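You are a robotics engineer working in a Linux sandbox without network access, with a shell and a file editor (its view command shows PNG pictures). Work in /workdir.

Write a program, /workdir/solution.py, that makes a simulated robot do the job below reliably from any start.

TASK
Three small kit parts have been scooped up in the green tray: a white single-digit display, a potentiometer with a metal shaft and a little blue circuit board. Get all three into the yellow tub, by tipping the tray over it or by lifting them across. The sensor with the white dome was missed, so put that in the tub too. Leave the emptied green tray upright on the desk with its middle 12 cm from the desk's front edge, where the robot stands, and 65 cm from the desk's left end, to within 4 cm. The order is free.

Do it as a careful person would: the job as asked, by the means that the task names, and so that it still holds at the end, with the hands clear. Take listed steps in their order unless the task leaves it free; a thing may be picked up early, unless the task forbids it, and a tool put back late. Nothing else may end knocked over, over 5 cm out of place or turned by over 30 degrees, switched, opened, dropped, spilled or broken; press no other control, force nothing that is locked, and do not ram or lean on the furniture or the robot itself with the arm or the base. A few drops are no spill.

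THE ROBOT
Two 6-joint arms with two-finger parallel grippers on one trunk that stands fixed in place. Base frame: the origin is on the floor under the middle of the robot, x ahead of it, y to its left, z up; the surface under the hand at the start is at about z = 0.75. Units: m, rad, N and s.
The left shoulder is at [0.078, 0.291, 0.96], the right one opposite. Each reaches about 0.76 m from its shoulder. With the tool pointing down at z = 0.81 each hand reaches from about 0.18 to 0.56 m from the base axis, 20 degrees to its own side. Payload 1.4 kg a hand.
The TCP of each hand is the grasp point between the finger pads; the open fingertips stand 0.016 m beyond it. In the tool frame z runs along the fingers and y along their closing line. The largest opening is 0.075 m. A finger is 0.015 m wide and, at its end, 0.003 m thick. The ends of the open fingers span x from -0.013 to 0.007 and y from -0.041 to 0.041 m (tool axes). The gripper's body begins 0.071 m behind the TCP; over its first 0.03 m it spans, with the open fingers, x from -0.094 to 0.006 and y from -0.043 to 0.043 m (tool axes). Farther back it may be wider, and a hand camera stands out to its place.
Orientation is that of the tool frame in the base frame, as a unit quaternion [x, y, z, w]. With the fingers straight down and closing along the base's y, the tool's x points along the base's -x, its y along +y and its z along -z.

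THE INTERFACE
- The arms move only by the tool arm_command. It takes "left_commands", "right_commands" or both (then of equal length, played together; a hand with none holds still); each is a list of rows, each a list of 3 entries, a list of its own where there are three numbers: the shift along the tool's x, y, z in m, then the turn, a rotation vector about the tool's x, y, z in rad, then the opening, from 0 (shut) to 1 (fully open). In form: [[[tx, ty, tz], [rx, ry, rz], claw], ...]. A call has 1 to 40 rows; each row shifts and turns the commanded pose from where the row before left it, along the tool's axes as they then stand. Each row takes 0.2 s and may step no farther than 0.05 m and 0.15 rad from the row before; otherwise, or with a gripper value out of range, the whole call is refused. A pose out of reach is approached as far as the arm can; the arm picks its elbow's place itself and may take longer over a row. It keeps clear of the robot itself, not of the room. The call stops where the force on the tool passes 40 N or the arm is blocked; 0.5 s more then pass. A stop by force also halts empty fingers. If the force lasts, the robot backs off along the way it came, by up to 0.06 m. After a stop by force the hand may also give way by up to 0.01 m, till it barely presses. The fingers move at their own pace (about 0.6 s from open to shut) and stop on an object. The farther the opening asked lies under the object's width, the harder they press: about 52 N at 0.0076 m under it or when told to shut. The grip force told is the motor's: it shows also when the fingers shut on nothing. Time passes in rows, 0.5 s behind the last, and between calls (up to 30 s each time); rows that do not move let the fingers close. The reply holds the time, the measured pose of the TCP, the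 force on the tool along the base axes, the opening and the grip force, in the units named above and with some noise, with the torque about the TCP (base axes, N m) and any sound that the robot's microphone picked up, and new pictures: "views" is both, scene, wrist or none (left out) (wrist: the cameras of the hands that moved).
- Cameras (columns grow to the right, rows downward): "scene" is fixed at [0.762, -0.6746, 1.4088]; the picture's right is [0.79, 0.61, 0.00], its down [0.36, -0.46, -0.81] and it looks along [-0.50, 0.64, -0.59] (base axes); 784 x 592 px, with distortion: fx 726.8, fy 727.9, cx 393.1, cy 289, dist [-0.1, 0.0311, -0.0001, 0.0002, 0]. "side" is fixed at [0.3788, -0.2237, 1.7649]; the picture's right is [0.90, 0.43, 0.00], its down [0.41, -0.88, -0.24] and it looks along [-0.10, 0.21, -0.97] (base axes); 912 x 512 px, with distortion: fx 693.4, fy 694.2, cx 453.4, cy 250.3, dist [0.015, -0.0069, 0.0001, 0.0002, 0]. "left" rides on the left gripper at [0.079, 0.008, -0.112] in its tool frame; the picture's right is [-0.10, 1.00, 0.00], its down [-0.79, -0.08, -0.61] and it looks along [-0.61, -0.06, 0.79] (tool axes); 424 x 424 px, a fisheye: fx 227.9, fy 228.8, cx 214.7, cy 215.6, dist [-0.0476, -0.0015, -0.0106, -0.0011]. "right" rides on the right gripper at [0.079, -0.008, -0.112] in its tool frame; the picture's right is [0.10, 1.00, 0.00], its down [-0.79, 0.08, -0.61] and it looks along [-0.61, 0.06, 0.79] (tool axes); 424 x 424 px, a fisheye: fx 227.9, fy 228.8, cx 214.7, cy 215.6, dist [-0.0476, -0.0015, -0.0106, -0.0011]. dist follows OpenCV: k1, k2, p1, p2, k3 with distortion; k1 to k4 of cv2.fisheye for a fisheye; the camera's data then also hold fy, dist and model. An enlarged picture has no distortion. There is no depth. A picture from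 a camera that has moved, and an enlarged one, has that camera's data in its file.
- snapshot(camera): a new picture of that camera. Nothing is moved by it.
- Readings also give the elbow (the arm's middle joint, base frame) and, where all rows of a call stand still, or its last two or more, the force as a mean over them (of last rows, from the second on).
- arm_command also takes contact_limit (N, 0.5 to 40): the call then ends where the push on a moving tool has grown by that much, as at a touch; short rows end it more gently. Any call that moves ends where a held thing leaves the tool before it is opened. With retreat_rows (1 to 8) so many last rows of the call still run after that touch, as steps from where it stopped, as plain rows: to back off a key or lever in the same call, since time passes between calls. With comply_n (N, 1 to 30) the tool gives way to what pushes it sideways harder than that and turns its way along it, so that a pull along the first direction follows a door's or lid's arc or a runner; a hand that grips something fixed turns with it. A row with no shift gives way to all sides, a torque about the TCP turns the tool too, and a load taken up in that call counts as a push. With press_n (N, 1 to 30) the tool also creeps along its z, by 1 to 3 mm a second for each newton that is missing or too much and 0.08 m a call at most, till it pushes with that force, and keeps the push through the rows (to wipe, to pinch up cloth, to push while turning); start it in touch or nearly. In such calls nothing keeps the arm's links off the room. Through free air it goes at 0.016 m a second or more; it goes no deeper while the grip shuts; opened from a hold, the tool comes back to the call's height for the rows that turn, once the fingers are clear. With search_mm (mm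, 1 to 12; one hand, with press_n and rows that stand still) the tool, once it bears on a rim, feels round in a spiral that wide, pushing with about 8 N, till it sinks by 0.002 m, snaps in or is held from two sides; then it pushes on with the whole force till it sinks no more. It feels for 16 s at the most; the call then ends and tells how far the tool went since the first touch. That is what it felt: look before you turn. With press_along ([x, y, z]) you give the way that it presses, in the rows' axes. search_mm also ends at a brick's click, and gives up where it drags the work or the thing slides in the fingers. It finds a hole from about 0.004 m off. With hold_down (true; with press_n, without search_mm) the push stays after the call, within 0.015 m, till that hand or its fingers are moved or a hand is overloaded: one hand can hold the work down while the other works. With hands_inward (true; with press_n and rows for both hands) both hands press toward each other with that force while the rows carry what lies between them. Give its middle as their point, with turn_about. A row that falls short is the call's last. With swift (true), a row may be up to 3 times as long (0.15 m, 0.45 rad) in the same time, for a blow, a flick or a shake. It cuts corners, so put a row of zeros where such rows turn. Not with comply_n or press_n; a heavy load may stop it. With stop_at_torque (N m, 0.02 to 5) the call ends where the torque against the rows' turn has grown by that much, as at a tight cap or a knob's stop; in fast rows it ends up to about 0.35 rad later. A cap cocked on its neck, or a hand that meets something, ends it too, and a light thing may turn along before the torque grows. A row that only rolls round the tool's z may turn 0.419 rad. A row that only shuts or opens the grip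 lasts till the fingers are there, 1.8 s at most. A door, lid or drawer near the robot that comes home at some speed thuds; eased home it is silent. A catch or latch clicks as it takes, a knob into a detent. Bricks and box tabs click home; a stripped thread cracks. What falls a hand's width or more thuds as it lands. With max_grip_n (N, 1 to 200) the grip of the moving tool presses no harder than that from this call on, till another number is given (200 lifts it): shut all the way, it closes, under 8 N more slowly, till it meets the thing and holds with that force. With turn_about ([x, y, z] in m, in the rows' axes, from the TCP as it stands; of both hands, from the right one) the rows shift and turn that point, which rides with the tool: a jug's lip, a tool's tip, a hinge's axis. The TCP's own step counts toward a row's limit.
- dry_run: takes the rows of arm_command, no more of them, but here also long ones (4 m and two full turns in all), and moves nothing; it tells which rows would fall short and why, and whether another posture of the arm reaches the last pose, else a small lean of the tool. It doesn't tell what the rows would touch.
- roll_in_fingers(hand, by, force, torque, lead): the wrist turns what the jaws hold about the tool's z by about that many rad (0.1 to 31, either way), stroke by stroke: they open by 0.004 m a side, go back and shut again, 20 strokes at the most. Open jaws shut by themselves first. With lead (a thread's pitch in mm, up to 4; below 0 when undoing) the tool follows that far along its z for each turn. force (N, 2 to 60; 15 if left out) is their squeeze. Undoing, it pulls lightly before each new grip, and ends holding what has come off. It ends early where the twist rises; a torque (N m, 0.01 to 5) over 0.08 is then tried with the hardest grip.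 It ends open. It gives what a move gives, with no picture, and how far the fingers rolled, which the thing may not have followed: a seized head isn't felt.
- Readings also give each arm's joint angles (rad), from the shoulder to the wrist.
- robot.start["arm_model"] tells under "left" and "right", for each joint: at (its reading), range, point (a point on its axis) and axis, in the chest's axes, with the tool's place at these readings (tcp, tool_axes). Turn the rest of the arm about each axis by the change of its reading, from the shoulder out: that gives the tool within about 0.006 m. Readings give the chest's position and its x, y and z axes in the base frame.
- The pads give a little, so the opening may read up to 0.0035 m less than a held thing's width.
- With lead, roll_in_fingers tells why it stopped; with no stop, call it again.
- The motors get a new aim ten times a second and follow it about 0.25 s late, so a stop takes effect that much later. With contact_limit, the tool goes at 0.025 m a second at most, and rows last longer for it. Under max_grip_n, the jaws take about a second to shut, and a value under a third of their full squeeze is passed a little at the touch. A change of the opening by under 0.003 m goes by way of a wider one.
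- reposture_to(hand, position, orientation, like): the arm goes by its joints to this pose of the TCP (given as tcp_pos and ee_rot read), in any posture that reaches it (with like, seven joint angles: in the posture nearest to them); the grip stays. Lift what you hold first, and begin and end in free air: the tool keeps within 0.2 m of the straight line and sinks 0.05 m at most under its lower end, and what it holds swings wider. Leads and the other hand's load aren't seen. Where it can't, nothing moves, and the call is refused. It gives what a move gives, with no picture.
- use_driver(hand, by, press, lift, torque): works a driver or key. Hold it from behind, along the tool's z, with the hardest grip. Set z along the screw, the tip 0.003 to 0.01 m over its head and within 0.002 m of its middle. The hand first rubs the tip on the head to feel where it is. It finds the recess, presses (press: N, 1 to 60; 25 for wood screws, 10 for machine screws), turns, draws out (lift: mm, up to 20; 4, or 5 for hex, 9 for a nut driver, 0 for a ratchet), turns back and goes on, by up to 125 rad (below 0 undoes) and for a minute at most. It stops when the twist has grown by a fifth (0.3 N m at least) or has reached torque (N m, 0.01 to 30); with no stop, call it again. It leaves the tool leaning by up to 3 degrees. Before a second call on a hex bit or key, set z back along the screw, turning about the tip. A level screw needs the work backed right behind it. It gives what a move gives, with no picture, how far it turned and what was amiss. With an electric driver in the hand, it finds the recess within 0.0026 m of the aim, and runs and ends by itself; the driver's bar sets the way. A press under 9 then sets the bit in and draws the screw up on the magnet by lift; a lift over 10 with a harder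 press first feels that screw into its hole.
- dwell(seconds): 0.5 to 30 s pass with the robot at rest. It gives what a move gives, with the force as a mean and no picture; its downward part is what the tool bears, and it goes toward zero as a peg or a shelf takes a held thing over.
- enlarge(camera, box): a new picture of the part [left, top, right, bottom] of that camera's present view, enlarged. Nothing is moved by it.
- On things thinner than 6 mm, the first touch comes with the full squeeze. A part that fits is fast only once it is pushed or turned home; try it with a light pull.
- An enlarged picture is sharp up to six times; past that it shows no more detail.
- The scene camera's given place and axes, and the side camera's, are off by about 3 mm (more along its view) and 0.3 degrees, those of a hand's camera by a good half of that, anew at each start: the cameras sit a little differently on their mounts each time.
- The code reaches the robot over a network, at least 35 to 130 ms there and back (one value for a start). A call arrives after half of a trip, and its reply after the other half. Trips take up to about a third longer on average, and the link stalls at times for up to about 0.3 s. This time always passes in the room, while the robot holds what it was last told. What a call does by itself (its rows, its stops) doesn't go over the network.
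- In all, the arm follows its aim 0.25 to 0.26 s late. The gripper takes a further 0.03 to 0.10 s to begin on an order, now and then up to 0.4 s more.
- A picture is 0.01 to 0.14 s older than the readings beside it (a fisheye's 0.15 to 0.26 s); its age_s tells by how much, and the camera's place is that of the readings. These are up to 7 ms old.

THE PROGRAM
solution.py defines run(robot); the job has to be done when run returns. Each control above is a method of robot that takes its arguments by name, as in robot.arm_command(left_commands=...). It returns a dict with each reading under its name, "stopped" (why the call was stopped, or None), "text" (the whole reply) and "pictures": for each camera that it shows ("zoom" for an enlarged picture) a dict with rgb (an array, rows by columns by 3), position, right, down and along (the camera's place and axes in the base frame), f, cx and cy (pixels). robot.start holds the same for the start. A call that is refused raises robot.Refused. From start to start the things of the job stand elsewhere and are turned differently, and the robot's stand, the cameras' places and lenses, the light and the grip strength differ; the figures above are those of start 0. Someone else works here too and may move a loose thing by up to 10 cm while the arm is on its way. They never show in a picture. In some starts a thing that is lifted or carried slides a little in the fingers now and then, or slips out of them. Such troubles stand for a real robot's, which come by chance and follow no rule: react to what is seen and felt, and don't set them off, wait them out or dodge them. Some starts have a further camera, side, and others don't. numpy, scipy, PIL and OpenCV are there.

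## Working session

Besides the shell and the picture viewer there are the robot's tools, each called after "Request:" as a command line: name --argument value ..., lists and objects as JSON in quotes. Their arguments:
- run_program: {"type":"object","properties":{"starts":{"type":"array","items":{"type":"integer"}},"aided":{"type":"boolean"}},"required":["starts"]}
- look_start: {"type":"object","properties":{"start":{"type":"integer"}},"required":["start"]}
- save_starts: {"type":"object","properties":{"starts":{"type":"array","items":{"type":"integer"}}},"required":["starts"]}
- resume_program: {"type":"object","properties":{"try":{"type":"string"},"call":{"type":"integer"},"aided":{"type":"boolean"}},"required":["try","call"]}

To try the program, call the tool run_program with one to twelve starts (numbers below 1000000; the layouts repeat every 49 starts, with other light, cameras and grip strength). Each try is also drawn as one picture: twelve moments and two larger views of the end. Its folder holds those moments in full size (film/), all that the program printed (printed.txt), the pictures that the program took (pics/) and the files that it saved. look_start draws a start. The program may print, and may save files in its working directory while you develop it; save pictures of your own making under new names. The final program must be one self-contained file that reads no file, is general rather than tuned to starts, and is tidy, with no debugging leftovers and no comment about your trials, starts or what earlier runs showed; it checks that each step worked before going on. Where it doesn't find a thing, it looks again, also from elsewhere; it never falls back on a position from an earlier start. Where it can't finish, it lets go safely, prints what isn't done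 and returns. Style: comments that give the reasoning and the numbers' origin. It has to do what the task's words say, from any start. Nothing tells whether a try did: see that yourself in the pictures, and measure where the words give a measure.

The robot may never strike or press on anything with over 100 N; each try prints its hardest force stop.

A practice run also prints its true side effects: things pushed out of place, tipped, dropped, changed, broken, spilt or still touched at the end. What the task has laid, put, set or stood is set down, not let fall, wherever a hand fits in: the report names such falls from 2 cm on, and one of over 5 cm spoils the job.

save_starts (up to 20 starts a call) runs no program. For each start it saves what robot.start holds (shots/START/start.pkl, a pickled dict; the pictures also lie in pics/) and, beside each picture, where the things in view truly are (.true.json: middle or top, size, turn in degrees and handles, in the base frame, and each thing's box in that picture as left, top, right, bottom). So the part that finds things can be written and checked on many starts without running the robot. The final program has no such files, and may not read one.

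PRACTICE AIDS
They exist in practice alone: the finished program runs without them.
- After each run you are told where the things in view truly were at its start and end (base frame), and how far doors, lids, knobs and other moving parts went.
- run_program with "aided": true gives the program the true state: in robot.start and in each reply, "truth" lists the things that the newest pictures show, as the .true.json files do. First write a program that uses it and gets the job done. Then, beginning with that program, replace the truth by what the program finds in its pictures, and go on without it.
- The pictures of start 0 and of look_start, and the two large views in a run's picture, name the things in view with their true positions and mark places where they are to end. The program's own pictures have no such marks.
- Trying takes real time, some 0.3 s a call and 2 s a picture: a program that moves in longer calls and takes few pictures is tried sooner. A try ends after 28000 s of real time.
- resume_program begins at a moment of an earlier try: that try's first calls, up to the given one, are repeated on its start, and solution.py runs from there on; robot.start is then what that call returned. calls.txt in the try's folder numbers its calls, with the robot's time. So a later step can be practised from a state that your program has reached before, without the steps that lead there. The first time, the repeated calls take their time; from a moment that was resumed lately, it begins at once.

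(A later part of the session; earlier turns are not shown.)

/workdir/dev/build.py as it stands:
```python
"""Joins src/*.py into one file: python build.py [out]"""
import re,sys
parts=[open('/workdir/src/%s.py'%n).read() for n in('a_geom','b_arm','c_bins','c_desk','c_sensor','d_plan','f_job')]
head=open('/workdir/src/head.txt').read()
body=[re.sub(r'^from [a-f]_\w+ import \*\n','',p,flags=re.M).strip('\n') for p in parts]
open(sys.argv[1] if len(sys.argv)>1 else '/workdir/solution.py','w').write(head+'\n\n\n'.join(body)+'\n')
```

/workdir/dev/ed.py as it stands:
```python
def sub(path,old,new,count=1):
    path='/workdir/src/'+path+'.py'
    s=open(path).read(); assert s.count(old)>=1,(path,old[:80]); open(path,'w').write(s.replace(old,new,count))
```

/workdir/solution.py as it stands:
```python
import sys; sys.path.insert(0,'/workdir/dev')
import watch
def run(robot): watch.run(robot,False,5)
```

Request:
run_program --starts '[1,20,25,2019]' --aided true

```text
start 1: the program ran to its end; ended at 376 s after 212 calls; force stops 0; side effects: none; picture: runs/054_start1/film.png
truly, at the start (base frame, m): motion sensor middle [0.719, -0.057, 0.764], turned -34.0 degrees; spent cell tub top [0.295, 0.046, 0.752], turned -96.0 degrees; motor driver board middle [0.537, 0.15, 0.76], turned -90.0 degrees; single-digit display middle [0.475, 0.147, 0.759], turned -90.0 degrees; potentiometer middle [0.506, 0.155, 0.762], turned -90.0 degrees; parts tray middle [0.492, 0.16, 0.763], turned 0.0 degrees; desk middle [0.75, -0.15, 0.375], turned -90.0 degrees; spent cell tub middle [0.295, 0.046, 0.775], turned -96.0 degrees; remote right key middle [0.615, -0.32, 0.759], slid to -0.0 (shut 0.0, open 0.0); remote three key middle [0.611, -0.302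, 0.759], slid to -0.0 (shut 0.0, open 0.0); remote six key middle [0.609, -0.292, 0.759], slid to -0.0 (shut 0.0, open 0.0); remote nine key middle [0.606, -0.282, 0.759], slid to -0.0 (shut 0.0, open 0.0); remote hash key middle [0.604, -0.272, 0.759], slid to -0.0 (shut 0.0, open 0.0); remote up key middle [0.629, -0.328, 0.759], slid to -0.0 (shut 0.0, open 0.0); remote ok key middle [0.626, -0.318, 0.759], slid to -0.0 (shut 0.0, open 0.0); remote down key middle [0.624, -0.309, 0.759], slid to -0.0 (shut 0.0, open 0.0)
truly, at the end (base frame, m): motion sensor middle [0.311, 0.047, 0.77], turned -101.0 degrees; spent cell tub top [0.295, 0.046, 0.752], turned -96.0 degrees; motor driver board middle [0.293, 0.029, 0.758], turned -178.0 degrees; single-digit display middle [0.296, 0.064, 0.758], turned 168.0 degrees; potentiometer middle [0.276, 0.049, 0.762], turned 57.0 degrees; parts tray middle [0.381, 0.149, 0.762], turned 2.0 degrees; desk middle [0.75, -0.15, 0.375], turned -90.0 degrees
truly, parts that move: remote right key slides from 0 (shut) to 0 (open) mm: -0 at the start, -0 to -0 on the way, -0 at the end; remote three key slides from 0 (shut) to 0 (open) mm: -0 at the start, -0 to -0 on the way, -0 at the end; remote six key slides from 0 (shut) to 0 (open) mm: -0 at the start, -0 to -0 on the way, -0 at the end; remote nine key slides from 0 (shut) to 0 (open) mm: -0 at the start, -0 to -0 on the way, -0 at the end; remote hash key slides from 0 (shut) to 0 (open) mm: -0 at the start, -0 to -0 on the way, -0 at the end; remote up key slides from 0 (shut) to 0 (open) mm: -0 at the start, -0 to -0 on the way, -0 at the end; remote ok key slides from 0 (shut) to 0 (open) mm: -0 at the start, -0 to -0 on the way, -0 at the end; remote down key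 slides from 0 (shut) to 0 (open) mm: -0 at the start, -0 to -0 on the way, -0 at the end
Done

start 20: the program ran to its end; ended at 321 s after 203 calls; force stops 0; side effects: none; picture: runs/054_start20/film.png
truly, at the start (base frame, m): motion sensor middle [0.645, -0.301, 0.764], turned -79.0 degrees; spent cell tub top [0.381, 0.019, 0.752], turned 53.0 degrees; motor driver board middle [0.662, -0.026, 0.76], turned -135.0 degrees; single-digit display middle [0.617, 0.016, 0.759], turned -135.0 degrees; potentiometer middle [0.644, -0.001, 0.762], turned -135.0 degrees; parts tray middle [0.638, 0.013, 0.763], turned -45.0 degrees; desk middle [0.601, -0.389, 0.375], turned -135.0 degrees; spent cell tub middle [0.381, 0.019, 0.775], turned 53.0 degrees; fresh alkaline cell middle [0.331, -0.528, 0.761], turned -135.0 degrees; fresh alkaline cell middle [0.343, -0.54, 0.761], turned -135.0 degrees; fresh alkaline cell middle [0.355, -0.552, 0.761], turned -135.0 degrees; fan rig switch middle [0.162, -0.614, 0.779], slid to 0.0 (shut 0.0, open 0.008); tray of fresh cells middle [0.361, -0.559, 0.76], turned -135.0 degrees; fresh alkaline cell middle [0.367, -0.565, 0.761], turned -135.0 degrees; fresh alkaline cell middle [0.379, -0.577, 0.761], turned -135.0 degrees; fan rig shaft middle [0.151, -0.68, 0.821], turned to 0.0 degrees (shut 0.0, open 360.0)
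truly, at the end (base frame, m): motion sensor middle [0.376, 0.003, 0.765], turned -48.0 degrees; spent cell tub top [0.382, 0.02, 0.752], turned 53.0 degrees; motor driver board middle [0.367, 0.034, 0.758], turned -128.0 degrees; single-digit display middle [0.393, 0.04, 0.758], turned 152.0 degrees; potentiometer middle [0.4, 0.021, 0.76], turned -152.0 degrees; parts tray middle [0.556, 0.08, 0.762], turned -45.0 degrees; desk middle [0.601, -0.389, 0.375], turned -135.0 degrees; fan rig switch middle [0.162, -0.614, 0.779], slid to 0.0 (shut 0.0, open 0.008); fresh alkaline cell middle [0.331, -0.528, 0.761], turned -135.0 degrees; fresh alkaline cell middle [0.343, -0.54, 0.761], turned -135.0 degrees; fan rig shaft middle [0.151, -0.68, 0.821], turned to 0.0 degrees (shut 0.0, open 360.0); fresh alkaline cell middle [0.355, -0.552, 0.761], turned -135.0 degrees; tray of fresh cells middle [0.361, -0.559, 0.76], turned -135.0 degrees; fresh alkaline cell middle [0.367, -0.565, 0.761], turned -135.0 degrees; fan rig middle [0.149, -0.658, 0.783], turned -135.0 degrees; fresh alkaline cell middle [0.379, -0.577, 0.761], turned -135.0 degrees
truly, parts that move: fan rig switch slides from 0 (shut) to 8 (open) mm: 0 at the start, 0 to 0 on the way, 0 at the end; fan rig shaft turns from 0 (shut) to 360 (open) degrees: 0 at the start, 0 to 0 on the way, 0 at the end; kit box lid turns from 0 (shut) to 186 (open) degrees: 186 at the start, 186 to 186 on the way, 186 at the end; potentiometer shaft turns from 0 (shut) to 300 (open) degrees: 0 at the start, 0 to 0 on the way, 0 at the end; remote right key slides from 0 (shut) to 0 (open) mm: -0 at the start, -0 to -0 on the way, -0 at the end; contact spring slides from 0 (shut) to 8 (open) mm: -0 at the start, -0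 to -0 on the way, -0 at the end
Done

start 25: the program ran to its end; ended at 370 s after 222 calls; force stops 0; side effects: none; picture: runs/054_start25/film.png
truly, at the start (base frame, m): motion sensor middle [0.719, -0.007, 0.764], turned -34.0 degrees; spent cell tub top [0.453, -0.044, 0.752], turned -51.0 degrees; motor driver board middle [0.537, 0.2, 0.76], turned -90.0 degrees; single-digit display middle [0.475, 0.197, 0.759], turned -90.0 degrees; potentiometer middle [0.506, 0.205, 0.762], turned -90.0 degrees; parts tray middle [0.493, 0.21, 0.763], turned 0.0 degrees; desk middle [0.75, -0.1, 0.375], turned -90.0 degrees; potentiometer shaft middle [0.518, 0.2, 0.762], turned to 0.0 degrees (shut 0.0, open 300.0); spent cell tub middle [0.453, -0.044, 0.775], turned -51.0 degrees; fan rig switch middle [0.599, -0.57, 0.779], slid to 0.0 (shut 0.0, open 0.008); fresh alkaline cell middle [0.657, -0.39, 0.761], turned -90.0 degrees; sleeved remote control middle [0.62, -0.244, 0.756], turned -168.0 degrees; left kit box clip middle [0.657, 0.361, 0.766], turned to 80.0 degrees (shut 0.0, open 80.0); jumper wire middle [0.634, 0.071, 0.755], turned 0.0 degrees; jumper wire middle [0.638, 0.074, 0.755], turned 0.0 degrees; fresh alkaline cell middle [0.674, -0.39, 0.761], turned -90.0 degrees
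truly, at the end (base frame, m): motion sensor middle [0.463, -0.034, 0.766], turned -52.0 degrees; spent cell tub top [0.453, -0.044, 0.752], turned -51.0 degrees; motor driver board middle [0.444, -0.036, 0.758], turned -145.0 degrees; single-digit display middle [0.468, -0.065, 0.758], turned -139.0 degrees; potentiometer middle [0.481, -0.047, 0.76], turned -107.0 degrees; parts tray middle [0.393, 0.196, 0.762], turned -1.0 degrees; desk middle [0.75, -0.1, 0.375], turned -90.0 degrees; fan rig switch middle [0.599, -0.57, 0.779], slid to 0.0 (shut 0.0, open 0.008)
truly, parts that move: potentiometer shaft turns from 0 (shut) to 300 (open) degrees: 0 at the start, 0 to 0 on the way, 0 at the end; fan rig switch slides from 0 (shut) to 8 (open) mm: 0 at the start, 0 to 0 on the way, 0 at the end; left kit box clip turns from 0 (shut) to 80 (open) degrees: 80 at the start, 80 to 80 on the way, 80 at the end; speed knob turns from 0 (shut) to 270 (open) degrees: 0 at the start, 0 to 0 on the way, 0 at the end; kit box lid turns from 0 (shut) to 186 (open) degrees: 186 at the start, 186 to 186 on the way, 186 at the end; remote hash key slides from 0 (shut) to 0 (open) mm: -0 at the start, -0 to -0 on the way, -0 at the end; contact spring slides from 0 (shut) to 8 (open) mm: -0 at the start, -0 to -0 on the way, -0 at the end
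Done

start 2019: the program ran to its end; ended at 381 s after 218 calls; force stops 0; side effects: none; picture: runs/054_start2019/film.png
truly, at the start (base frame, m): motion sensor middle [0.619, -0.007, 0.764], turned -34.0 degrees; spent cell tub top [0.294, 0.047, 0.752], turned -124.0 degrees; motor driver board middle [0.437, 0.2, 0.76], turned -90.0 degrees; single-digit display middle [0.375, 0.197, 0.759], turned -90.0 degrees; potentiometer middle [0.406, 0.205, 0.762], turned -90.0 degrees; parts tray middle [0.393, 0.21, 0.763], turned 0.0 degrees; desk middle [0.65, -0.1, 0.375], turned -90.0 degrees; potentiometer shaft middle [0.418, 0.2, 0.762], turned to 0.0 degrees (shut 0.0, open 300.0); remote right key middle [0.515, -0.27, 0.759], slid to -0.0 (shut 0.0, open 0.0); remote three key middle [0.511, -0.252, 0.759], slid to -0.0 (shut 0.0, open 0.0); remote up key middle [0.529, -0.278, 0.759], slid to -0.0 (shut 0.0, open 0.0); remote six key middle [0.509, -0.242, 0.759], slid to -0.0 (shut 0.0, open 0.0); remote ok key middle [0.526, -0.268, 0.759], slid to -0.0 (shut 0.0, open 0.0); fresh alkaline cell middle [0.557, -0.39, 0.761], turned -90.0 degrees; remote down key middle [0.524, -0.259, 0.759], slid to -0.0 (shut 0.0, open 0.0); remote nine key middle [0.506, -0.232, 0.759], slid to -0.0 (shut 0.0, open 0.0)
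truly, at the end (base frame, m): motion sensor middle [0.305, 0.061, 0.77], turned -36.0 degrees; spent cell tub top [0.294, 0.047, 0.752], turned -124.0 degrees; motor driver board middle [0.305, 0.046, 0.758], turned -132.0 degrees; single-digit display middle [0.279, 0.057, 0.758], turned -127.0 degrees; potentiometer middle [0.292, 0.026, 0.76], turned 53.0 degrees; parts tray middle [0.3, 0.191, 0.762], turned -1.0 degrees; desk middle [0.65, -0.1, 0.375], turned -90.0 degrees; fan rig switch middle [0.499, -0.57, 0.779], slid to 0.0 (shut 0.0, open 0.008); speed knob middle [0.495, -0.656, 0.782], turned to 0.0 degrees (shut 0.0, open 270.0); fan rig shaft middle [0.538, -0.624, 0.821], turned to 0.0 degrees (shut 0.0, open 360.0); fan rig middle [0.52, -0.61, 0.783], turned -90.0 degrees; fresh alkaline cell middle [0.557, -0.39, 0.761], turned -90.0 degrees; fresh alkaline cell middle [0.574, -0.39, 0.761], turned -90.0 degrees; remote right key middle [0.515, -0.27, 0.759], slid to -0.0 (shut 0.0, open 0.0); cell tester test button middle [0.478, -0.757, 0.773], slid to -0.0 (shut 0.0, open 0.002); remote up key middle [0.529, -0.278, 0.759], slid to -0.0 (shut 0.0, open 0.0)
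truly, parts that move: potentiometer shaft turns from 0 (shut) to 300 (open) degrees: 0 at the start, 0 to 1.4 on the way, 1.4 at the end; remote right key slides from 0 (shut) to 0 (open) mm: -0 at the start, -0 to -0 on the way, -0 at the end; remote three key slides from 0 (shut) to 0 (open) mm: -0 at the start, -0 to -0 on the way, -0 at the end; remote up key slides from 0 (shut) to 0 (open) mm: -0 at the start, -0 to -0 on the way, -0 at the end; remote six key slides from 0 (shut) to 0 (open) mm: -0 at the start, -0 to -0 on the way, -0 at the end; remote ok key slides from 0 (shut) to 0 (open) mm: -0 at the start, -0 to -0 on the way, -0 at the end; remote down key slides from 0 (shut) to 0 (open) mm: -0 at the start, -0 to -0 on the way, -0 at the end; remote nine key slides from 0 (shut) to 0 (open) mm: -0 at the start, -0 to -0 on the way, -0 at the end
Done
```

```bash
cd /workdir; for s in 1 20 25 2019; do echo == $s; grep -E "goal|TROUBLE|inspect|end |FORCE|NEARER|MOVED spent" runs/054_start$s/notes.txt | cut -c1-190 | head -40; done
```

```text
== 1
  6.9 #5 == find_goal
 21.1 #14 inspect left green tray [7.2 3. ] -0.1 [-0.4  0.4  0.   0.7 -0.5 -0.4] [12.  1.  1.]
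 27.8 #19 inspect left yellow tub [8.2 3.5] 0.2 [-0.   0.   0.2  0.3 -0.2  0.1] [10.  4. -1.]
 43.0 #30   end 0.6270000000000004
 44.4 #32   end 0.6330000000000005
 50.5 #37   end 0.6330000000000005
 51.8 #39   end 0.6330000000000005
 54.8 #43 goal [0.3908 0.1572 0.75  ]
 54.8 #43 goal err [10.8  7.2  0. ]
 63.2 #46 inspect left green tray [8. 3.] -0.0 [ 0.  -0.1  0.2  0.5 -0.3  0.1] [12.  4. -1.]
 72.0 #52 approach left 0.6   0.2 y  12 t 15 r   0 o 20.0 err [-0.1  0.6 -0.2] bend 1.35
 86.7 #61 inspect left green tray [7.7 3.6] -0.3 [ 0.1  0.2  0.2  0.1 -0.2  0.2] [11.  5.  1.]
 96.5 #64 inspect left green tray [7.8 3.5] -0.3 [ 0.1  0.3  0.2 -0.1 -0.2  0.3] [10.  6.  2.]
109.4 #69 approach left 1.0   3.1 y-177 t  0 r 155 o 29.2 err [-0.4  0.8 -0.5] bend 1.60
127.7 #77 approach left 1.1   2.1 y -53 t  7 r   0 o 22.5 err [-0.1 -0.6  1. ] bend 1.76
136.4 #82 inspect left yellow tub [7.4 3.4] 0.3 [-0.   0.   0.4 -0.1 -0.3  0.1] [10.  5.  0.]
140.9 #85 inspect left green tray [7.8 4.5] 0.1 [ 0.   0.2  0.4 -0.3 -0.3 -0.1] [10.  6.  2.]
153.1 #91 approach left 0.7   5.0 y  23 t 37 r  -0 o 36.0 err [ 0.7 -0.2 -0.3] bend 2.03
171.8 #100 approach left 1.0   0.6 y -49 t 15 r  -0 o 30.1 err [-0.8  0.5  0.5] bend 1.79
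180.1 #105 inspect left yellow tub [7.6 4.2] 0.0 [-0.   0.1  0.5 -0.4 -0.3 -0.1] [10.  6.  1.]
184.6 #108 inspect left green tray [8.2 4.4] -0.9 [-0.   0.1  0.5 -0.5 -0.3 -0.2] [10.  6.  2.]
195.7 #114 approach left 1.2   4.1 y 163 t  0 r-135 o 38.2 err [-0.4  1.1  0.4] bend 1.53
217.5 #126 approach left 0.7   2.9 y  41 t  8 r  -2 o 31.8 err [-0.4  0.6 -0.2] bend 1.76
225.7 #131 inspect left yellow tub [7.9 3.8] -0.0 [-0.1 -0.   0.7 -0.5 -0.3 -0.2] [10.  5.  1.]
230.0 #134 inspect left green tray [7.6 4.6] -0.9 [-0.1  0.   0.8 -0.7 -0.3 -0.3] [9. 5. 2.]
259.9 #148 inspect right yellow tub [8.  3.3] 0.0 [ 0.   0.1 -0.1 -1.4  0.4 -0.3] [ 2.  3. -1.]
265.1 #153 inspect right green tray [8.5 4.4] -0.6 [-0.   0.1 -0.1 -1.3  0.4 -0.5] [ 2.  3. -1.]
298.9 #171 approach right 2.0  17.7 y  21 t 56 r -24 o 35.2 err [ 0.1 -0.4 -2. ] bend 0.34
307.2 #178 NEARER 4.8 [ 0.4971 -0.1381  0.7739]   4.8 y  21 t 56 r -24
337.4 #191 approach right 0.8   1.3 y  39 t 15 r  -0 o 33.7 err [-0.6  0.3  0.4] bend 1.17
358.1 #203 approach right 1.1   3.4 y -50 t 13 r  12 o 33.4 err [0.1 0.6 0.9] bend 1.40
367.2 #208 inspect right yellow tub [7.4 3.4] 0.1 [ 0.1  0.7 -0.  -1.8  0.5 -0.3] [2. 2. 5.]
== 20
  7.4 #5 == find_goal
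 20.4 #14 inspect left yellow tub [-0.3  1.3] -0.5 [-0.3  0.   0.  -0.4 -1.3  1.8] [-2.  4. -2.]
 26.3 #19 inspect left green tray [0.3 0.8] 0.0 [-0.7 -0.1  0.1  0.1 -1.2  1.1] [-2.  0. -2.]
 43.0 #30   end 0.6180000000000004
 44.3 #32   end 0.6270000000000006
 49.3 #37   end 0.6210000000000004
 50.5 #39   end 0.6300000000000004
 54.3 #43 goal [0.5533 0.0827 0.75  ]
 54.3 #43 goal err [ 2.7 -0.2  0. ]
 63.0 #46 inspect left green tray [0.9 1.3] 0.2 [-0.7 -0.3  0.1  0.3 -1.2  1.1] [-2. -0. -2.]
 71.5 #52 approach left 0.7   1.5 y -15 t 39 r  -0 o 20.0 err [-0.3  0.1  0.6] bend 0.59
 86.5 #62 inspect left green tray [-2.1  2.5] -0.5 [-0.8 -0.2  0.1  0.1 -1.3  1.1] [-3.  0. -2.]
 96.1 #65 inspect left green tray [-1.6  2. ] -0.6 [-0.8 -0.1  0.1  0.  -1.3  1.1] [-3.  0. -1.]
112.2 #75 approach left 1.1   5.0 y -21 t 43 r  -0 o 35.0 err [-0.3  0.2 -1.1] bend 1.14
129.8 #86 approach left 1.0   1.6 y   3 t  8 r   0 o 30.1 err [-1.   0.2  0.2] bend 1.32
136.9 #91 inspect left yellow tub [-1.3  2.5] -0.8 [-0.9 -0.4  0.3  0.  -1.4  1. ] [-3. -0. -3.]
141.5 #94 inspect left green tray [-1.7  0.9] -0.7 [-0.8 -0.3  0.2 -0.  -1.4  1. ] [-3. -0. -3.]
155.0 #102 approach left 1.2   5.7 y -22 t 43 r   0 o 43.7 err [ 0.3 -1.1 -0.2] bend 1.33
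174.3 #114 approach left 0.7   0.3 y   0 t 15 r   0 o 33.7 err [ 0.1 -0.4 -0.5] bend 1.36
181.2 #119 inspect left yellow tub [-1.2  1.5] -0.9 [-0.8 -0.5  0.3  0.  -1.4  1. ] [-3. -1. -4.]
185.7 #122 inspect left green tray [-1.5  1. ] -0.7 [-0.8 -0.5  0.3  0.  -1.4  1. ] [-3. -0. -4.]
194.6 #127 approach left 0.7   4.9 y -23 t 41 r   0 o 30.6 err [ 0.6 -0.1  0.5] bend 1.41
214.1 #138 approach left 1.4   1.5 y -80 t 15 r  -0 o 22.4 err [1.3 0.2 0.6] bend 1.29
223.2 #143 inspect left yellow tub [0.3 2.5] -0.7 [-0.9 -0.6  0.3  0.  -1.5  0.9] [-3. -1. -5.]
227.6 #146 inspect left green tray [-1.2  0.9] -0.7 [-0.9 -0.6  0.3  0.1 -1.4  0.9] [-3. -1. -5.]
254.4 #160 inspect right yellow tub [-0.5  1.7] -0.4 [ 0.6  0.3  0.1  0.4  1.7 -2.3] [-0.  4. -1.]
259.7 #165 inspect right green tray [-0.9  2.3] -0.6 [ 0.6  0.2  0.1  0.3  1.6 -2.6] [-1.  4. -1.]
285.1 #180 approach right 1.2   2.4 y  11 t 38 r  -0 o 33.6 err [-1.1 -0.  -0.3] bend 1.05
306.8 #194 approach right 1.0   2.4 y   5 t 14 r   0 o 33.2 err [-0.5  0.8  0. ] bend 1.32
314.0 #199 inspect right yellow tub [-0.6  1.7] -0.2 [ 0.6  0.2  0.3 -0.1  1.6 -2.6] [-2.  3.  0.]
== 25
  6.4 #5 == find_goal
 20.5 #14 inspect left green tray [-1.   2.1] -0.3 [-0.1  0.   0.  -0.3 -0.3 -0.8] [-1.  1. -1.]
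 27.1 #19 inspect left yellow tub [-1.   2.6] -0.7 [ 0.3 -0.1  0.  -0.6 -0.2 -0.6] [-3.  4. -2.]
 43.1 #30   end 0.6330000000000005
 44.4 #32   end 0.6330000000000005
 50.9 #37   end 0.6300000000000004
 52.1 #39   end 0.6330000000000006
 55.1 #43 goal [0.3878 0.2062 0.75  ]
 55.1 #43 goal err [7.8 6.2 0. ]
 63.0 #46 inspect left green tray [-1.5  2.3] -0.5 [ 0.3 -0.  -0.  -0.5 -0.2 -0.5] [-2.  5. -2.]
 74.9 #55 approach left 1.3   0.1 y  17 t 15 r   0 o 20.0 err [-0.9  0.5 -0.8] bend 1.26
 89.2 #64 inspect left green tray [-0.9  3.6] -1.0 [ 0.3  0.6 -0.2 -1.1 -0.1 -0.5] [-4.  6.  3.]
 98.3 #67 inspect left green tray [-1.1  3.4] -1.0 [ 0.3  0.8 -0.2 -1.6 -0.2 -0.5] [-6.  6.  5.]
110.1 #72 approach left 1.0   3.0 y   0 t  0 r -19 o 28.0 err [-0.9  0.4  0.1] bend 1.62
128.4 #82 approach left 1.3   2.2 y -10 t 30 r  -0 o 22.5 err [-0.4 -0.2 -1.2] bend 1.11
135.8 #87 inspect left yellow tub [-1.3  1.3] -0.7 [ 0.3  0.9 -0.2 -1.7 -0.1 -0.6] [-6.  6.  6.]
140.6 #90 inspect left green tray [-0.9  3.7] -0.5 [ 0.4  1.1 -0.2 -1.9 -0.1 -0.6] [-7.  7.  7.]
151.9 #95 approach left 1.3   4.5 y   6 t  0 r -11 o 40.1 err [-1.   0.9  0. ] bend 1.45
170.4 #105 approach left 1.0   2.4 y   6 t 16 r  19 o 33.7 err [ 0.  -0.6  0.8] bend 0.78
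178.4 #110 inspect left yellow tub [-2.   0.5] -0.8 [ 0.4  1.2 -0.2 -2.  -0.1 -0.6] [-7.  8.  8.]
183.3 #113 inspect left green tray [-1.2  4.5] -0.5 [ 0.4  1.3 -0.2 -2.2 -0.1 -0.6] [-8.  8.  8.]
196.0 #121 approach left 2.6   4.8 y  16 t 37 r  -0 o 35.1 err [ 2.2 -0.4  1.3] bend 2.05
217.2 #134 approach left 1.0   1.8 y -16 t 15 r  -1 o 30.1 err [ 0.1  0.6 -0.8] bend 0.75
225.5 #139 inspect left yellow tub [-1.8  0.8] -0.8 [ 0.5  1.4 -0.3 -2.2 -0.1 -0.5] [-8.  8.  9.]
230.3 #142 inspect left green tray [-2.   4.5] -0.2 [ 0.4  1.5 -0.1 -2.5 -0.1 -0.5] [-9.  9. 11.]
258.1 #158 inspect right yellow tub [-3.2  2.5] -0.7 [-0.5  0.5  0.3  2.9 -0.6  1.1] [7. 0. 1.]
264.0 #163 inspect right green tray [-0.4  3.1] -0.0 [-0.8  0.8  0.3  3.1 -0.6  0.8] [8. 2. 2.]
295.1 #179 approach right 1.3  19.2 y  18 t 56 r -24 o 35.1 err [0.2 1.  0.8] bend 0.35
302.5 #185 NEARER 5.2 [ 0.4926 -0.1113  0.7729]   5.2 y  36 t 56 r -24
335.1 #200 approach right 1.5   2.0 y  51 t 20 r   1 o 33.5 err [-0.3  0.4  1.4] bend 1.23
354.8 #213 approach right 0.6   2.7 y  12 t 16 r  10 o 33.4 err [-0.1  0.1  0.6] bend 1.18
362.0 #218 inspect right yellow tub [-1.2  2.8] -0.5 [-0.5  1.  -0.   3.1 -0.6  1. ] [10.  1.  3.]
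== 2019
  8.9 #6 == find_goal
 24.1 #15 inspect left green tray [-2.5 -4.8] -0.2 [ 0.4 -0.1  0.  -1.3 -0.8 -0.9] [-5. -2. -2.]
 30.4 #20 inspect left yellow tub [-2.6 -2.9] -0.4 [ 0.6  0.  -0.  -1.7 -0.5 -0.8] [-6. -2. -1.]
 46.9 #31   end 0.6270000000000004
 48.2 #33   end 0.6300000000000004
 55.0 #38   end 0.6270000000000004
 56.4 #40   end 0.6300000000000004
 59.7 #44 goal [0.2918 0.1949 0.75  ]
 59.7 #44 goal err [11.8 -5.1  0. ]
 68.3 #47 inspect left green tray [-2.8 -5.5] -0.3 [ 0.6  0.1 -0.  -1.7 -0.6 -0.9] [-7. -2. -1.]
 79.7 #55 approach left 1.1   0.5 y   9 t  9 r   0 o 20.0 err [0.5 0.5 0.8] bend 1.76
 95.9 #65 inspect left green tray [-1.7 -3.8] -0.6 [ 0.6  0.9 -0.1 -2.7 -0.6 -0.8] [-9. -0.  5.]
104.8 #68 inspect left green tray [-2.  -3.5] -0.6 [ 0.6  1.1 -0.1 -3.1 -0.5 -0.8] [-10.  -0.   7.]
121.0 #76 approach left 1.4   3.1 y   1 t  0 r -27 o 28.9 err [ 0.9 -0.4  1. ] bend 2.04
137.3 #85 approach left 1.3   1.5 y  16 t  5 r   2 o 22.6 err [-0.3 -0.5  1.1] bend 1.70
145.0 #90 inspect left yellow tub [-3.1 -4.8] -0.4 [ 0.6  1.1 -0.  -3.1 -0.6 -0.8] [-10.  -0.   7.]
149.8 #93 inspect left green tray [-2.2 -2.4] -0.4 [ 0.7  1.2  0.2 -3.5 -0.6 -0.8] [-11.   2.   9.]
164.0 #101 approach left 4.8   4.1 y  22 t 15 r   0 o 35.6 err [ 4.3 -1.3  1.6] bend 2.05
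185.0 #114 approach left 1.3   0.8 y  18 t 15 r   8 o 30.0 err [ 0.4  0.8 -0.9] bend 1.79
192.8 #119 inspect left yellow tub [-3.5 -3.9] -0.5 [ 0.7  1.3  0.2 -3.6 -0.5 -0.7] [-11.   2.   9.]
197.5 #122 inspect left green tray [-3.7 -2. ] -0.1 [ 0.6  1.3  0.5 -4.  -0.5 -0.8] [-12.   2.  10.]
213.0 #131 approach left 1.8   3.9 y -25 t  0 r  35 o 37.4 err [0.  0.7 1.6] bend 1.96
238.1 #142 approach left 1.1   3.7 y 107 t 12 r   2 o 32.2 err [ 0.6  1.  -0.2] bend 1.66
248.3 #147 inspect left yellow tub [-4.  -3.7] -0.5 [ 0.7  1.3  0.5 -4.  -0.5 -0.8] [-12.   2.  11.]
252.9 #150 inspect left green tray [-3.7 -2. ] -0.2 [ 0.6  1.3  0.7 -4.2 -0.5 -0.9] [-13.   1.  11.]
285.9 #168 inspect right yellow tub [-2.4 -3.8] -0.7 [ 0.4  0.1  0.1 -0.2  1.8 -1.9] [-4. -2. -2.]
291.7 #173 inspect right green tray [-2.4 -3.2] -0.6 [ 0.5  0.2  0.2  0.   1.7 -2.2] [-3. -1. -2.]
339.6 #193 approach right 1.2   3.1 y  29 t 44 r  -0 o 33.5 err [ 0.8  0.6 -0.7] bend 0.70
363.5 #209 approach right 1.3   1.9 y   0 t 16 r   1 o 33.2 err [ 0.2 -0.4 -1.3] bend 1.43
371.2 #214 inspect right yellow tub [-3.2 -5.2] -0.5 [ 0.  -0.3  0.5 -0.3  1.5 -2.6] [-6. -1. -4.]
```

```bash
cd /workdir; ls runs/049_start2009 runs/054_start1; cat runs/049_start2009/printed.txt | head; python - <<'E'
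import sys; sys.path.insert(0,'dev')
from ed import sub
sub('f_job','''"""A last look, with the sensor between the open fingers, takes out the 2 to 3 mm by
        which the arm's error has changed on the way. A poor pinch would squeeze it away."""''','''"""A last look, with the sensor between the open fingers, takes out the millimetre or
        two by which the arm's error has changed on the way. A poor pinch would squeeze it away."""''')
E
python dev/build.py; awk 'length>120' solution.py | wc -l; python -c "import solution"; rm -rf /tmp/src_055; cp -r src /tmp/src_055
```

```text
runs/049_start2009:
calls.txt
film
film.png
pics
printed.txt
solution.py

runs/054_start1:
calls.pkl
calls.txt
film
film.png
log.pkl
notes.txt
pics
printed.txt
solution.py
Done.
0
```

Request:
run_program --starts '[3004,3008,3010,3011,3016,3019,3022,3023,3029,3031,3033,3036]'

```text
start 3004: the program ran to its end; ended at 355 s after 206 calls; force stops 0; side effects: none; picture: runs/055_start3004/film.png
truly, at the start (base frame, m): motion sensor middle [0.669, -0.057, 0.764], turned -34.0 degrees; spent cell tub top [0.371, -0.076, 0.752], turned 18.0 degrees; motor driver board middle [0.487, 0.15, 0.76], turned -90.0 degrees; single-digit display middle [0.425, 0.147, 0.759], turned -90.0 degrees; potentiometer middle [0.456, 0.155, 0.762], turned -90.0 degrees; parts tray middle [0.442, 0.16, 0.763], turned 0.0 degrees; desk middle [0.7, -0.15, 0.375], turned -90.0 degrees; spent cell tub middle [0.371, -0.076, 0.775], turned 18.0 degrees; remote right key middle [0.565, -0.32, 0.759], slid to -0.0 (shut 0.0, open 0.0); remote three key middle [0.561, -0.302, 0.759], slid to -0.0 (shut 0.0, open 0.0); remote six key middle [0.559, -0.292, 0.759], slid to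 -0.0 (shut 0.0, open 0.0); remote nine key middle [0.556, -0.282, 0.759], slid to -0.0 (shut 0.0, open 0.0); remote hash key middle [0.554, -0.272, 0.759], slid to -0.0 (shut 0.0, open 0.0); remote down key middle [0.574, -0.309, 0.759], slid to -0.0 (shut 0.0, open 0.0); remote two key middle [0.571, -0.299, 0.759], slid to -0.0 (shut 0.0, open 0.0); remote five key middle [0.569, -0.29, 0.759], slid to -0.0 (shut 0.0, open 0.0)
truly, at the end (base frame, m): motion sensor middle [0.387, -0.068, 0.767], turned -73.0 degrees; spent cell tub top [0.371, -0.076, 0.752], turned 18.0 degrees; motor driver board middle [0.379, -0.08, 0.758], turned -144.0 degrees; single-digit display middle [0.353, -0.079, 0.758], turned -69.0 degrees; potentiometer middle [0.365, -0.053, 0.762], turned 24.0 degrees; parts tray middle [0.343, 0.147, 0.762], turned 1.0 degrees; desk middle [0.7, -0.15, 0.375], turned -90.0 degrees; fan rig switch middle [0.549, -0.62, 0.779], slid to 0.0 (shut 0.0, open 0.008); speed knob middle [0.545, -0.706, 0.782], turned to 0.0 degrees (shut 0.0, open 270.0); remote right key middle [0.565, -0.32, 0.759], slid to -0.0 (shut 0.0, open 0.0); fan rig shaft middle [0.588, -0.674, 0.821], turned to 0.0 degrees (shut 0.0, open 360.0); fan rig middle [0.57, -0.66, 0.783], turned -90.0 degrees; remote three key middle [0.561, -0.302, 0.759], slid to -0.0 (shut 0.0, open 0.0); fresh alkaline cell middle [0.608, -0.44, 0.761], turned -90.0 degrees; remote six key middle [0.559, -0.292, 0.759], slid to -0.0 (shut 0.0, open 0.0); pliers middle [0.542, 0.71, 0.758], turned -98.0 degrees
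truly, parts that move: remote right key slides from 0 (shut) to 0 (open) mm: -0 at the start, -0 to -0 on the way, -0 at the end; remote three key slides from 0 (shut) to 0 (open) mm: -0 at the start, -0 to -0 on the way, -0 at the end; remote six key slides from 0 (shut) to 0 (open) mm: -0 at the start, -0 to -0 on the way, -0 at the end; remote nine key slides from 0 (shut) to 0 (open) mm: -0 at the start, -0 to -0 on the way, -0 at the end; remote hash key slides from 0 (shut) to 0 (open) mm: -0 at the start, -0 to -0 on the way, -0 at the end; remote down key slides from 0 (shut) to 0 (open) mm: -0 at the start, -0 to -0 on the way, -0 at the end; remote two key slides from 0 (shut) to 0 (open) mm: -0 at the start, -0 to -0 on the way, -0 at the end; remote five key slides from 0 (shut) to 0 (open) mm: -0 at the start, -0 to -0 on the way, -0 at the end
Done.

start 3008: the program ran to its end; ended at 377 s after 210 calls; force stops 0; side effects: none; picture: runs/055_start3008/film.png
truly, at the start (base frame, m): motion sensor middle [0.669, -0.057, 0.764], turned -34.0 degrees; spent cell tub top [0.378, 0.05, 0.752], turned 7.0 degrees; motor driver board middle [0.487, 0.15, 0.76], turned -90.0 degrees; single-digit display middle [0.425, 0.147, 0.759], turned -90.0 degrees; potentiometer middle [0.456, 0.155, 0.762], turned -90.0 degrees; parts tray middle [0.442, 0.16, 0.763], turned 0.0 degrees; desk middle [0.7, -0.15, 0.375], turned -90.0 degrees; spent cell tub middle [0.378, 0.05, 0.775], turned 7.0 degrees; remote hash key middle [0.554, -0.273, 0.759], slid to -0.0 (shut 0.0, open 0.0); sleeved remote control middle [0.57, -0.294, 0.756], turned -168.0 degrees; remote zero key middle [0.565, -0.271, 0.759], slid to -0.0 (shut 0.0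, open 0.0); fresh alkaline cell middle [0.607, -0.44, 0.761], turned -90.0 degrees; remote star key middle [0.576, -0.268, 0.759], slid to -0.0 (shut 0.0, open 0.0); fresh alkaline cell middle [0.624, -0.44, 0.761], turned -90.0 degrees; sealed character display pack middle [0.529, -0.165, 0.761], turned 0.0 degrees; kit box lid middle [0.642, 0.214, 0.772], turned to 186.0 degrees (shut 0.0, open 186.0)
truly, at the end (base frame, m): motion sensor middle [0.372, 0.068, 0.77], turned -4.0 degrees; spent cell tub top [0.378, 0.05, 0.752], turned 7.0 degrees; motor driver board middle [0.392, 0.052, 0.758], turned -86.0 degrees; single-digit display middle [0.368, 0.052, 0.758], turned -65.0 degrees; potentiometer middle [0.377, 0.038, 0.76], turned -74.0 degrees; parts tray middle [0.338, 0.155, 0.762], turned -2.0 degrees; desk middle [0.7, -0.15, 0.375], turned -90.0 degrees; fan rig switch middle [0.549, -0.62, 0.779], slid to 0.0 (shut 0.0, open 0.008); speed knob middle [0.545, -0.706, 0.782], turned to 0.0 degrees (shut 0.0, open 270.0); fan rig middle [0.57, -0.66, 0.783], turned -90.0 degrees; fresh alkaline cell middle [0.607, -0.44, 0.761], turned -90.0 degrees; pliers middle [0.542, 0.71, 0.758], turned -98.0 degrees; remote hash key middle [0.554, -0.273, 0.759], slid to -0.0 (shut 0.0, open 0.0); sleeved remote control middle [0.57, -0.294, 0.756], turned -168.0 degrees
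truly, parts that move: remote hash key slides from 0 (shut) to 0 (open) mm: -0 at the start, -0 to -0 on the way, -0 at the end; remote zero key slides from 0 (shut) to 0 (open) mm: -0 at the start, -0 to -0 on the way, -0 at the end; remote star key slides from 0 (shut) to 0 (open) mm: -0 at the start, -0 to -0 on the way, -0 at the end; kit box lid turns from 0 (shut) to 186 (open) degrees: 186 at the start, 186 to 186 on the way, 186 at the end; speed knob turns from 0 (shut) to 270 (open) degrees: 0 at the start, 0 to 0 on the way, 0 at the end; fan rig switch slides from 0 (shut) to 8 (open) mm: 0 at the start, 0 to 0 on the way, 0 at the end; potentiometer shaft turns from 0 (shut) to 300 (open) degrees: 0 at the start, 0 to 0 on the way, 0 at the end; left kit box clip turns from 0 (shut) to 80 (open) degrees: 80 at the start, 80 to 80 on the way, 80 at the end
Done.

start 3010: the program ran to its end; ended at 377 s after 220 calls; force stops 0; side effects: none; picture: runs/055_start3010/film.png
truly, at the start (base frame, m): motion sensor middle [0.468, -0.478, 0.764], turned -79.0 degrees; spent cell tub top [0.227, -0.142, 0.752], turned -154.0 degrees; motor driver board middle [0.485, -0.203, 0.76], turned -135.0 degrees; single-digit display middle [0.44, -0.161, 0.759], turned -135.0 degrees; potentiometer middle [0.467, -0.178, 0.762], turned -135.0 degrees; parts tray middle [0.461, -0.164, 0.763], turned -45.0 degrees; desk middle [0.424, -0.566, 0.375], turned -135.0 degrees; sleeved remote control middle [0.23, -0.575, 0.756], turned 147.0 degrees; zip bag with a motor middle [0.281, -0.616, 0.76], turned -45.0 degrees; zip bag with a servo middle [0.322, -0.559, 0.76], turned -45.0 degrees; sealed character display pack middle [0.293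, -0.455, 0.761], turned -45.0 degrees; fresh alkaline cell middle [0.154, -0.705, 0.761], turned -135.0 degrees; fresh alkaline cell middle [0.166, -0.717, 0.761], turned -135.0 degrees; sealed diode pack middle [0.356, -0.496, 0.758], turned -45.0 degrees; fresh alkaline cell middle [0.178, -0.729, 0.761], turned -135.0 degrees; tray of fresh cells middle [0.184, -0.735, 0.76], turned -135.0 degrees
truly, at the end (base frame, m): motion sensor middle [0.235, -0.166, 0.768], turned -165.0 degrees; spent cell tub top [0.228, -0.143, 0.752], turned -154.0 degrees; motor driver board middle [0.229, -0.14, 0.758], turned 114.0 degrees; single-digit display middle [0.207, -0.155, 0.758], turned -58.0 degrees; potentiometer middle [0.248, -0.132, 0.765], turned -144.0 degrees; parts tray middle [0.37, -0.092, 0.762], turned -41.0 degrees; desk middle [0.424, -0.566, 0.375], turned -135.0 degrees; sealed character display pack middle [0.293, -0.455, 0.761], turned -45.0 degrees; sleeved remote control middle [0.23, -0.575, 0.756], turned 147.0 degrees; zip bag with a servo middle [0.322, -0.559, 0.76], turned -45.0 degrees; sealed diode pack middle [0.356, -0.496, 0.758], turned -45.0 degrees; zip bag with a motor middle [0.281, -0.616, 0.76], turned -45.0 degrees; propeller middle [0.375, -0.527, 0.757], turned -45.0 degrees; ultrasonic sensor middle [0.38, -0.463, 0.759], turned -150.0 degrees; sealed controller board pack middle [0.407, -0.421, 0.76], turned -45.0 degrees; breadboard middle [0.353, -0.645, 0.766], turned -52.0 degrees
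truly, parts that move: potentiometer shaft turns from 0 (shut) to 300 (open) degrees: 0 at the start, 0 to 0 on the way, -0 at the end; kit box lid turns from 0 (shut) to 186 (open) degrees: 186 at the start, 186 to 186 on the way, 186 at the end; remote seven key slides from 0 (shut) to 0 (open) mm: -0 at the start, -0 to -0 on the way, -0 at the end; remote four key slides from 0 (shut) to 0 (open) mm: -0 at the start, -0 to -0 on the way, -0 at the end; remote one key slides from 0 (shut) to 0 (open) mm: -0 at the start, -0 to -0 on the way, -0 at the end; remote left key slides from 0 (shut) to 0 (open) mm: -0 at the start, -0 to -0 on the way, -0 at the end; remote up key slides from 0 (shut) to 0 (open) mm: -0 at the start, -0 to -0 on the way, -0 at the end; left kit box clip turns from 0 (shut) to 80 (open) degrees: 80 at the start, 80 to 80 on the way, 80 at the end
Done.

start 3011: the program ran to its end; ended at 334 s after 215 calls; force stops 0; side effects: none; picture: runs/055_start3011/film.png
truly, at the start (base frame, m): motion sensor middle [0.669, -0.007, 0.764], turned -34.0 degrees; spent cell tub top [0.347, 0.085, 0.752], turned 135.0 degrees; motor driver board middle [0.487, 0.2, 0.76], turned -90.0 degrees; single-digit display middle [0.425, 0.197, 0.759], turned -90.0 degrees; potentiometer middle [0.456, 0.205, 0.762], turned -90.0 degrees; parts tray middle [0.443, 0.21, 0.763], turned 0.0 degrees; desk middle [0.7, -0.1, 0.375], turned -90.0 degrees; spent cell tub middle [0.347, 0.085, 0.775], turned 135.0 degrees; fan rig switch middle [0.549, -0.57, 0.779], slid to 0.0 (shut 0.0, open 0.008); remote nine key middle [0.556, -0.232, 0.759], slid to -0.0 (shut 0.0, open 0.0); remote hash key middle [0.554, -0.223, 0.759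], slid to -0.0 (shut 0.0, open 0.0); fresh alkaline cell middle [0.607, -0.39, 0.761], turned -90.0 degrees; remote five key middle [0.569, -0.24, 0.759], slid to -0.0 (shut 0.0, open 0.0); sleeved remote control middle [0.57, -0.244, 0.756], turned -168.0 degrees; remote eight key middle [0.567, -0.23, 0.759], slid to -0.0 (shut 0.0, open 0.0); kit box lid middle [0.642, 0.264, 0.772], turned to 186.0 degrees (shut 0.0, open 186.0)
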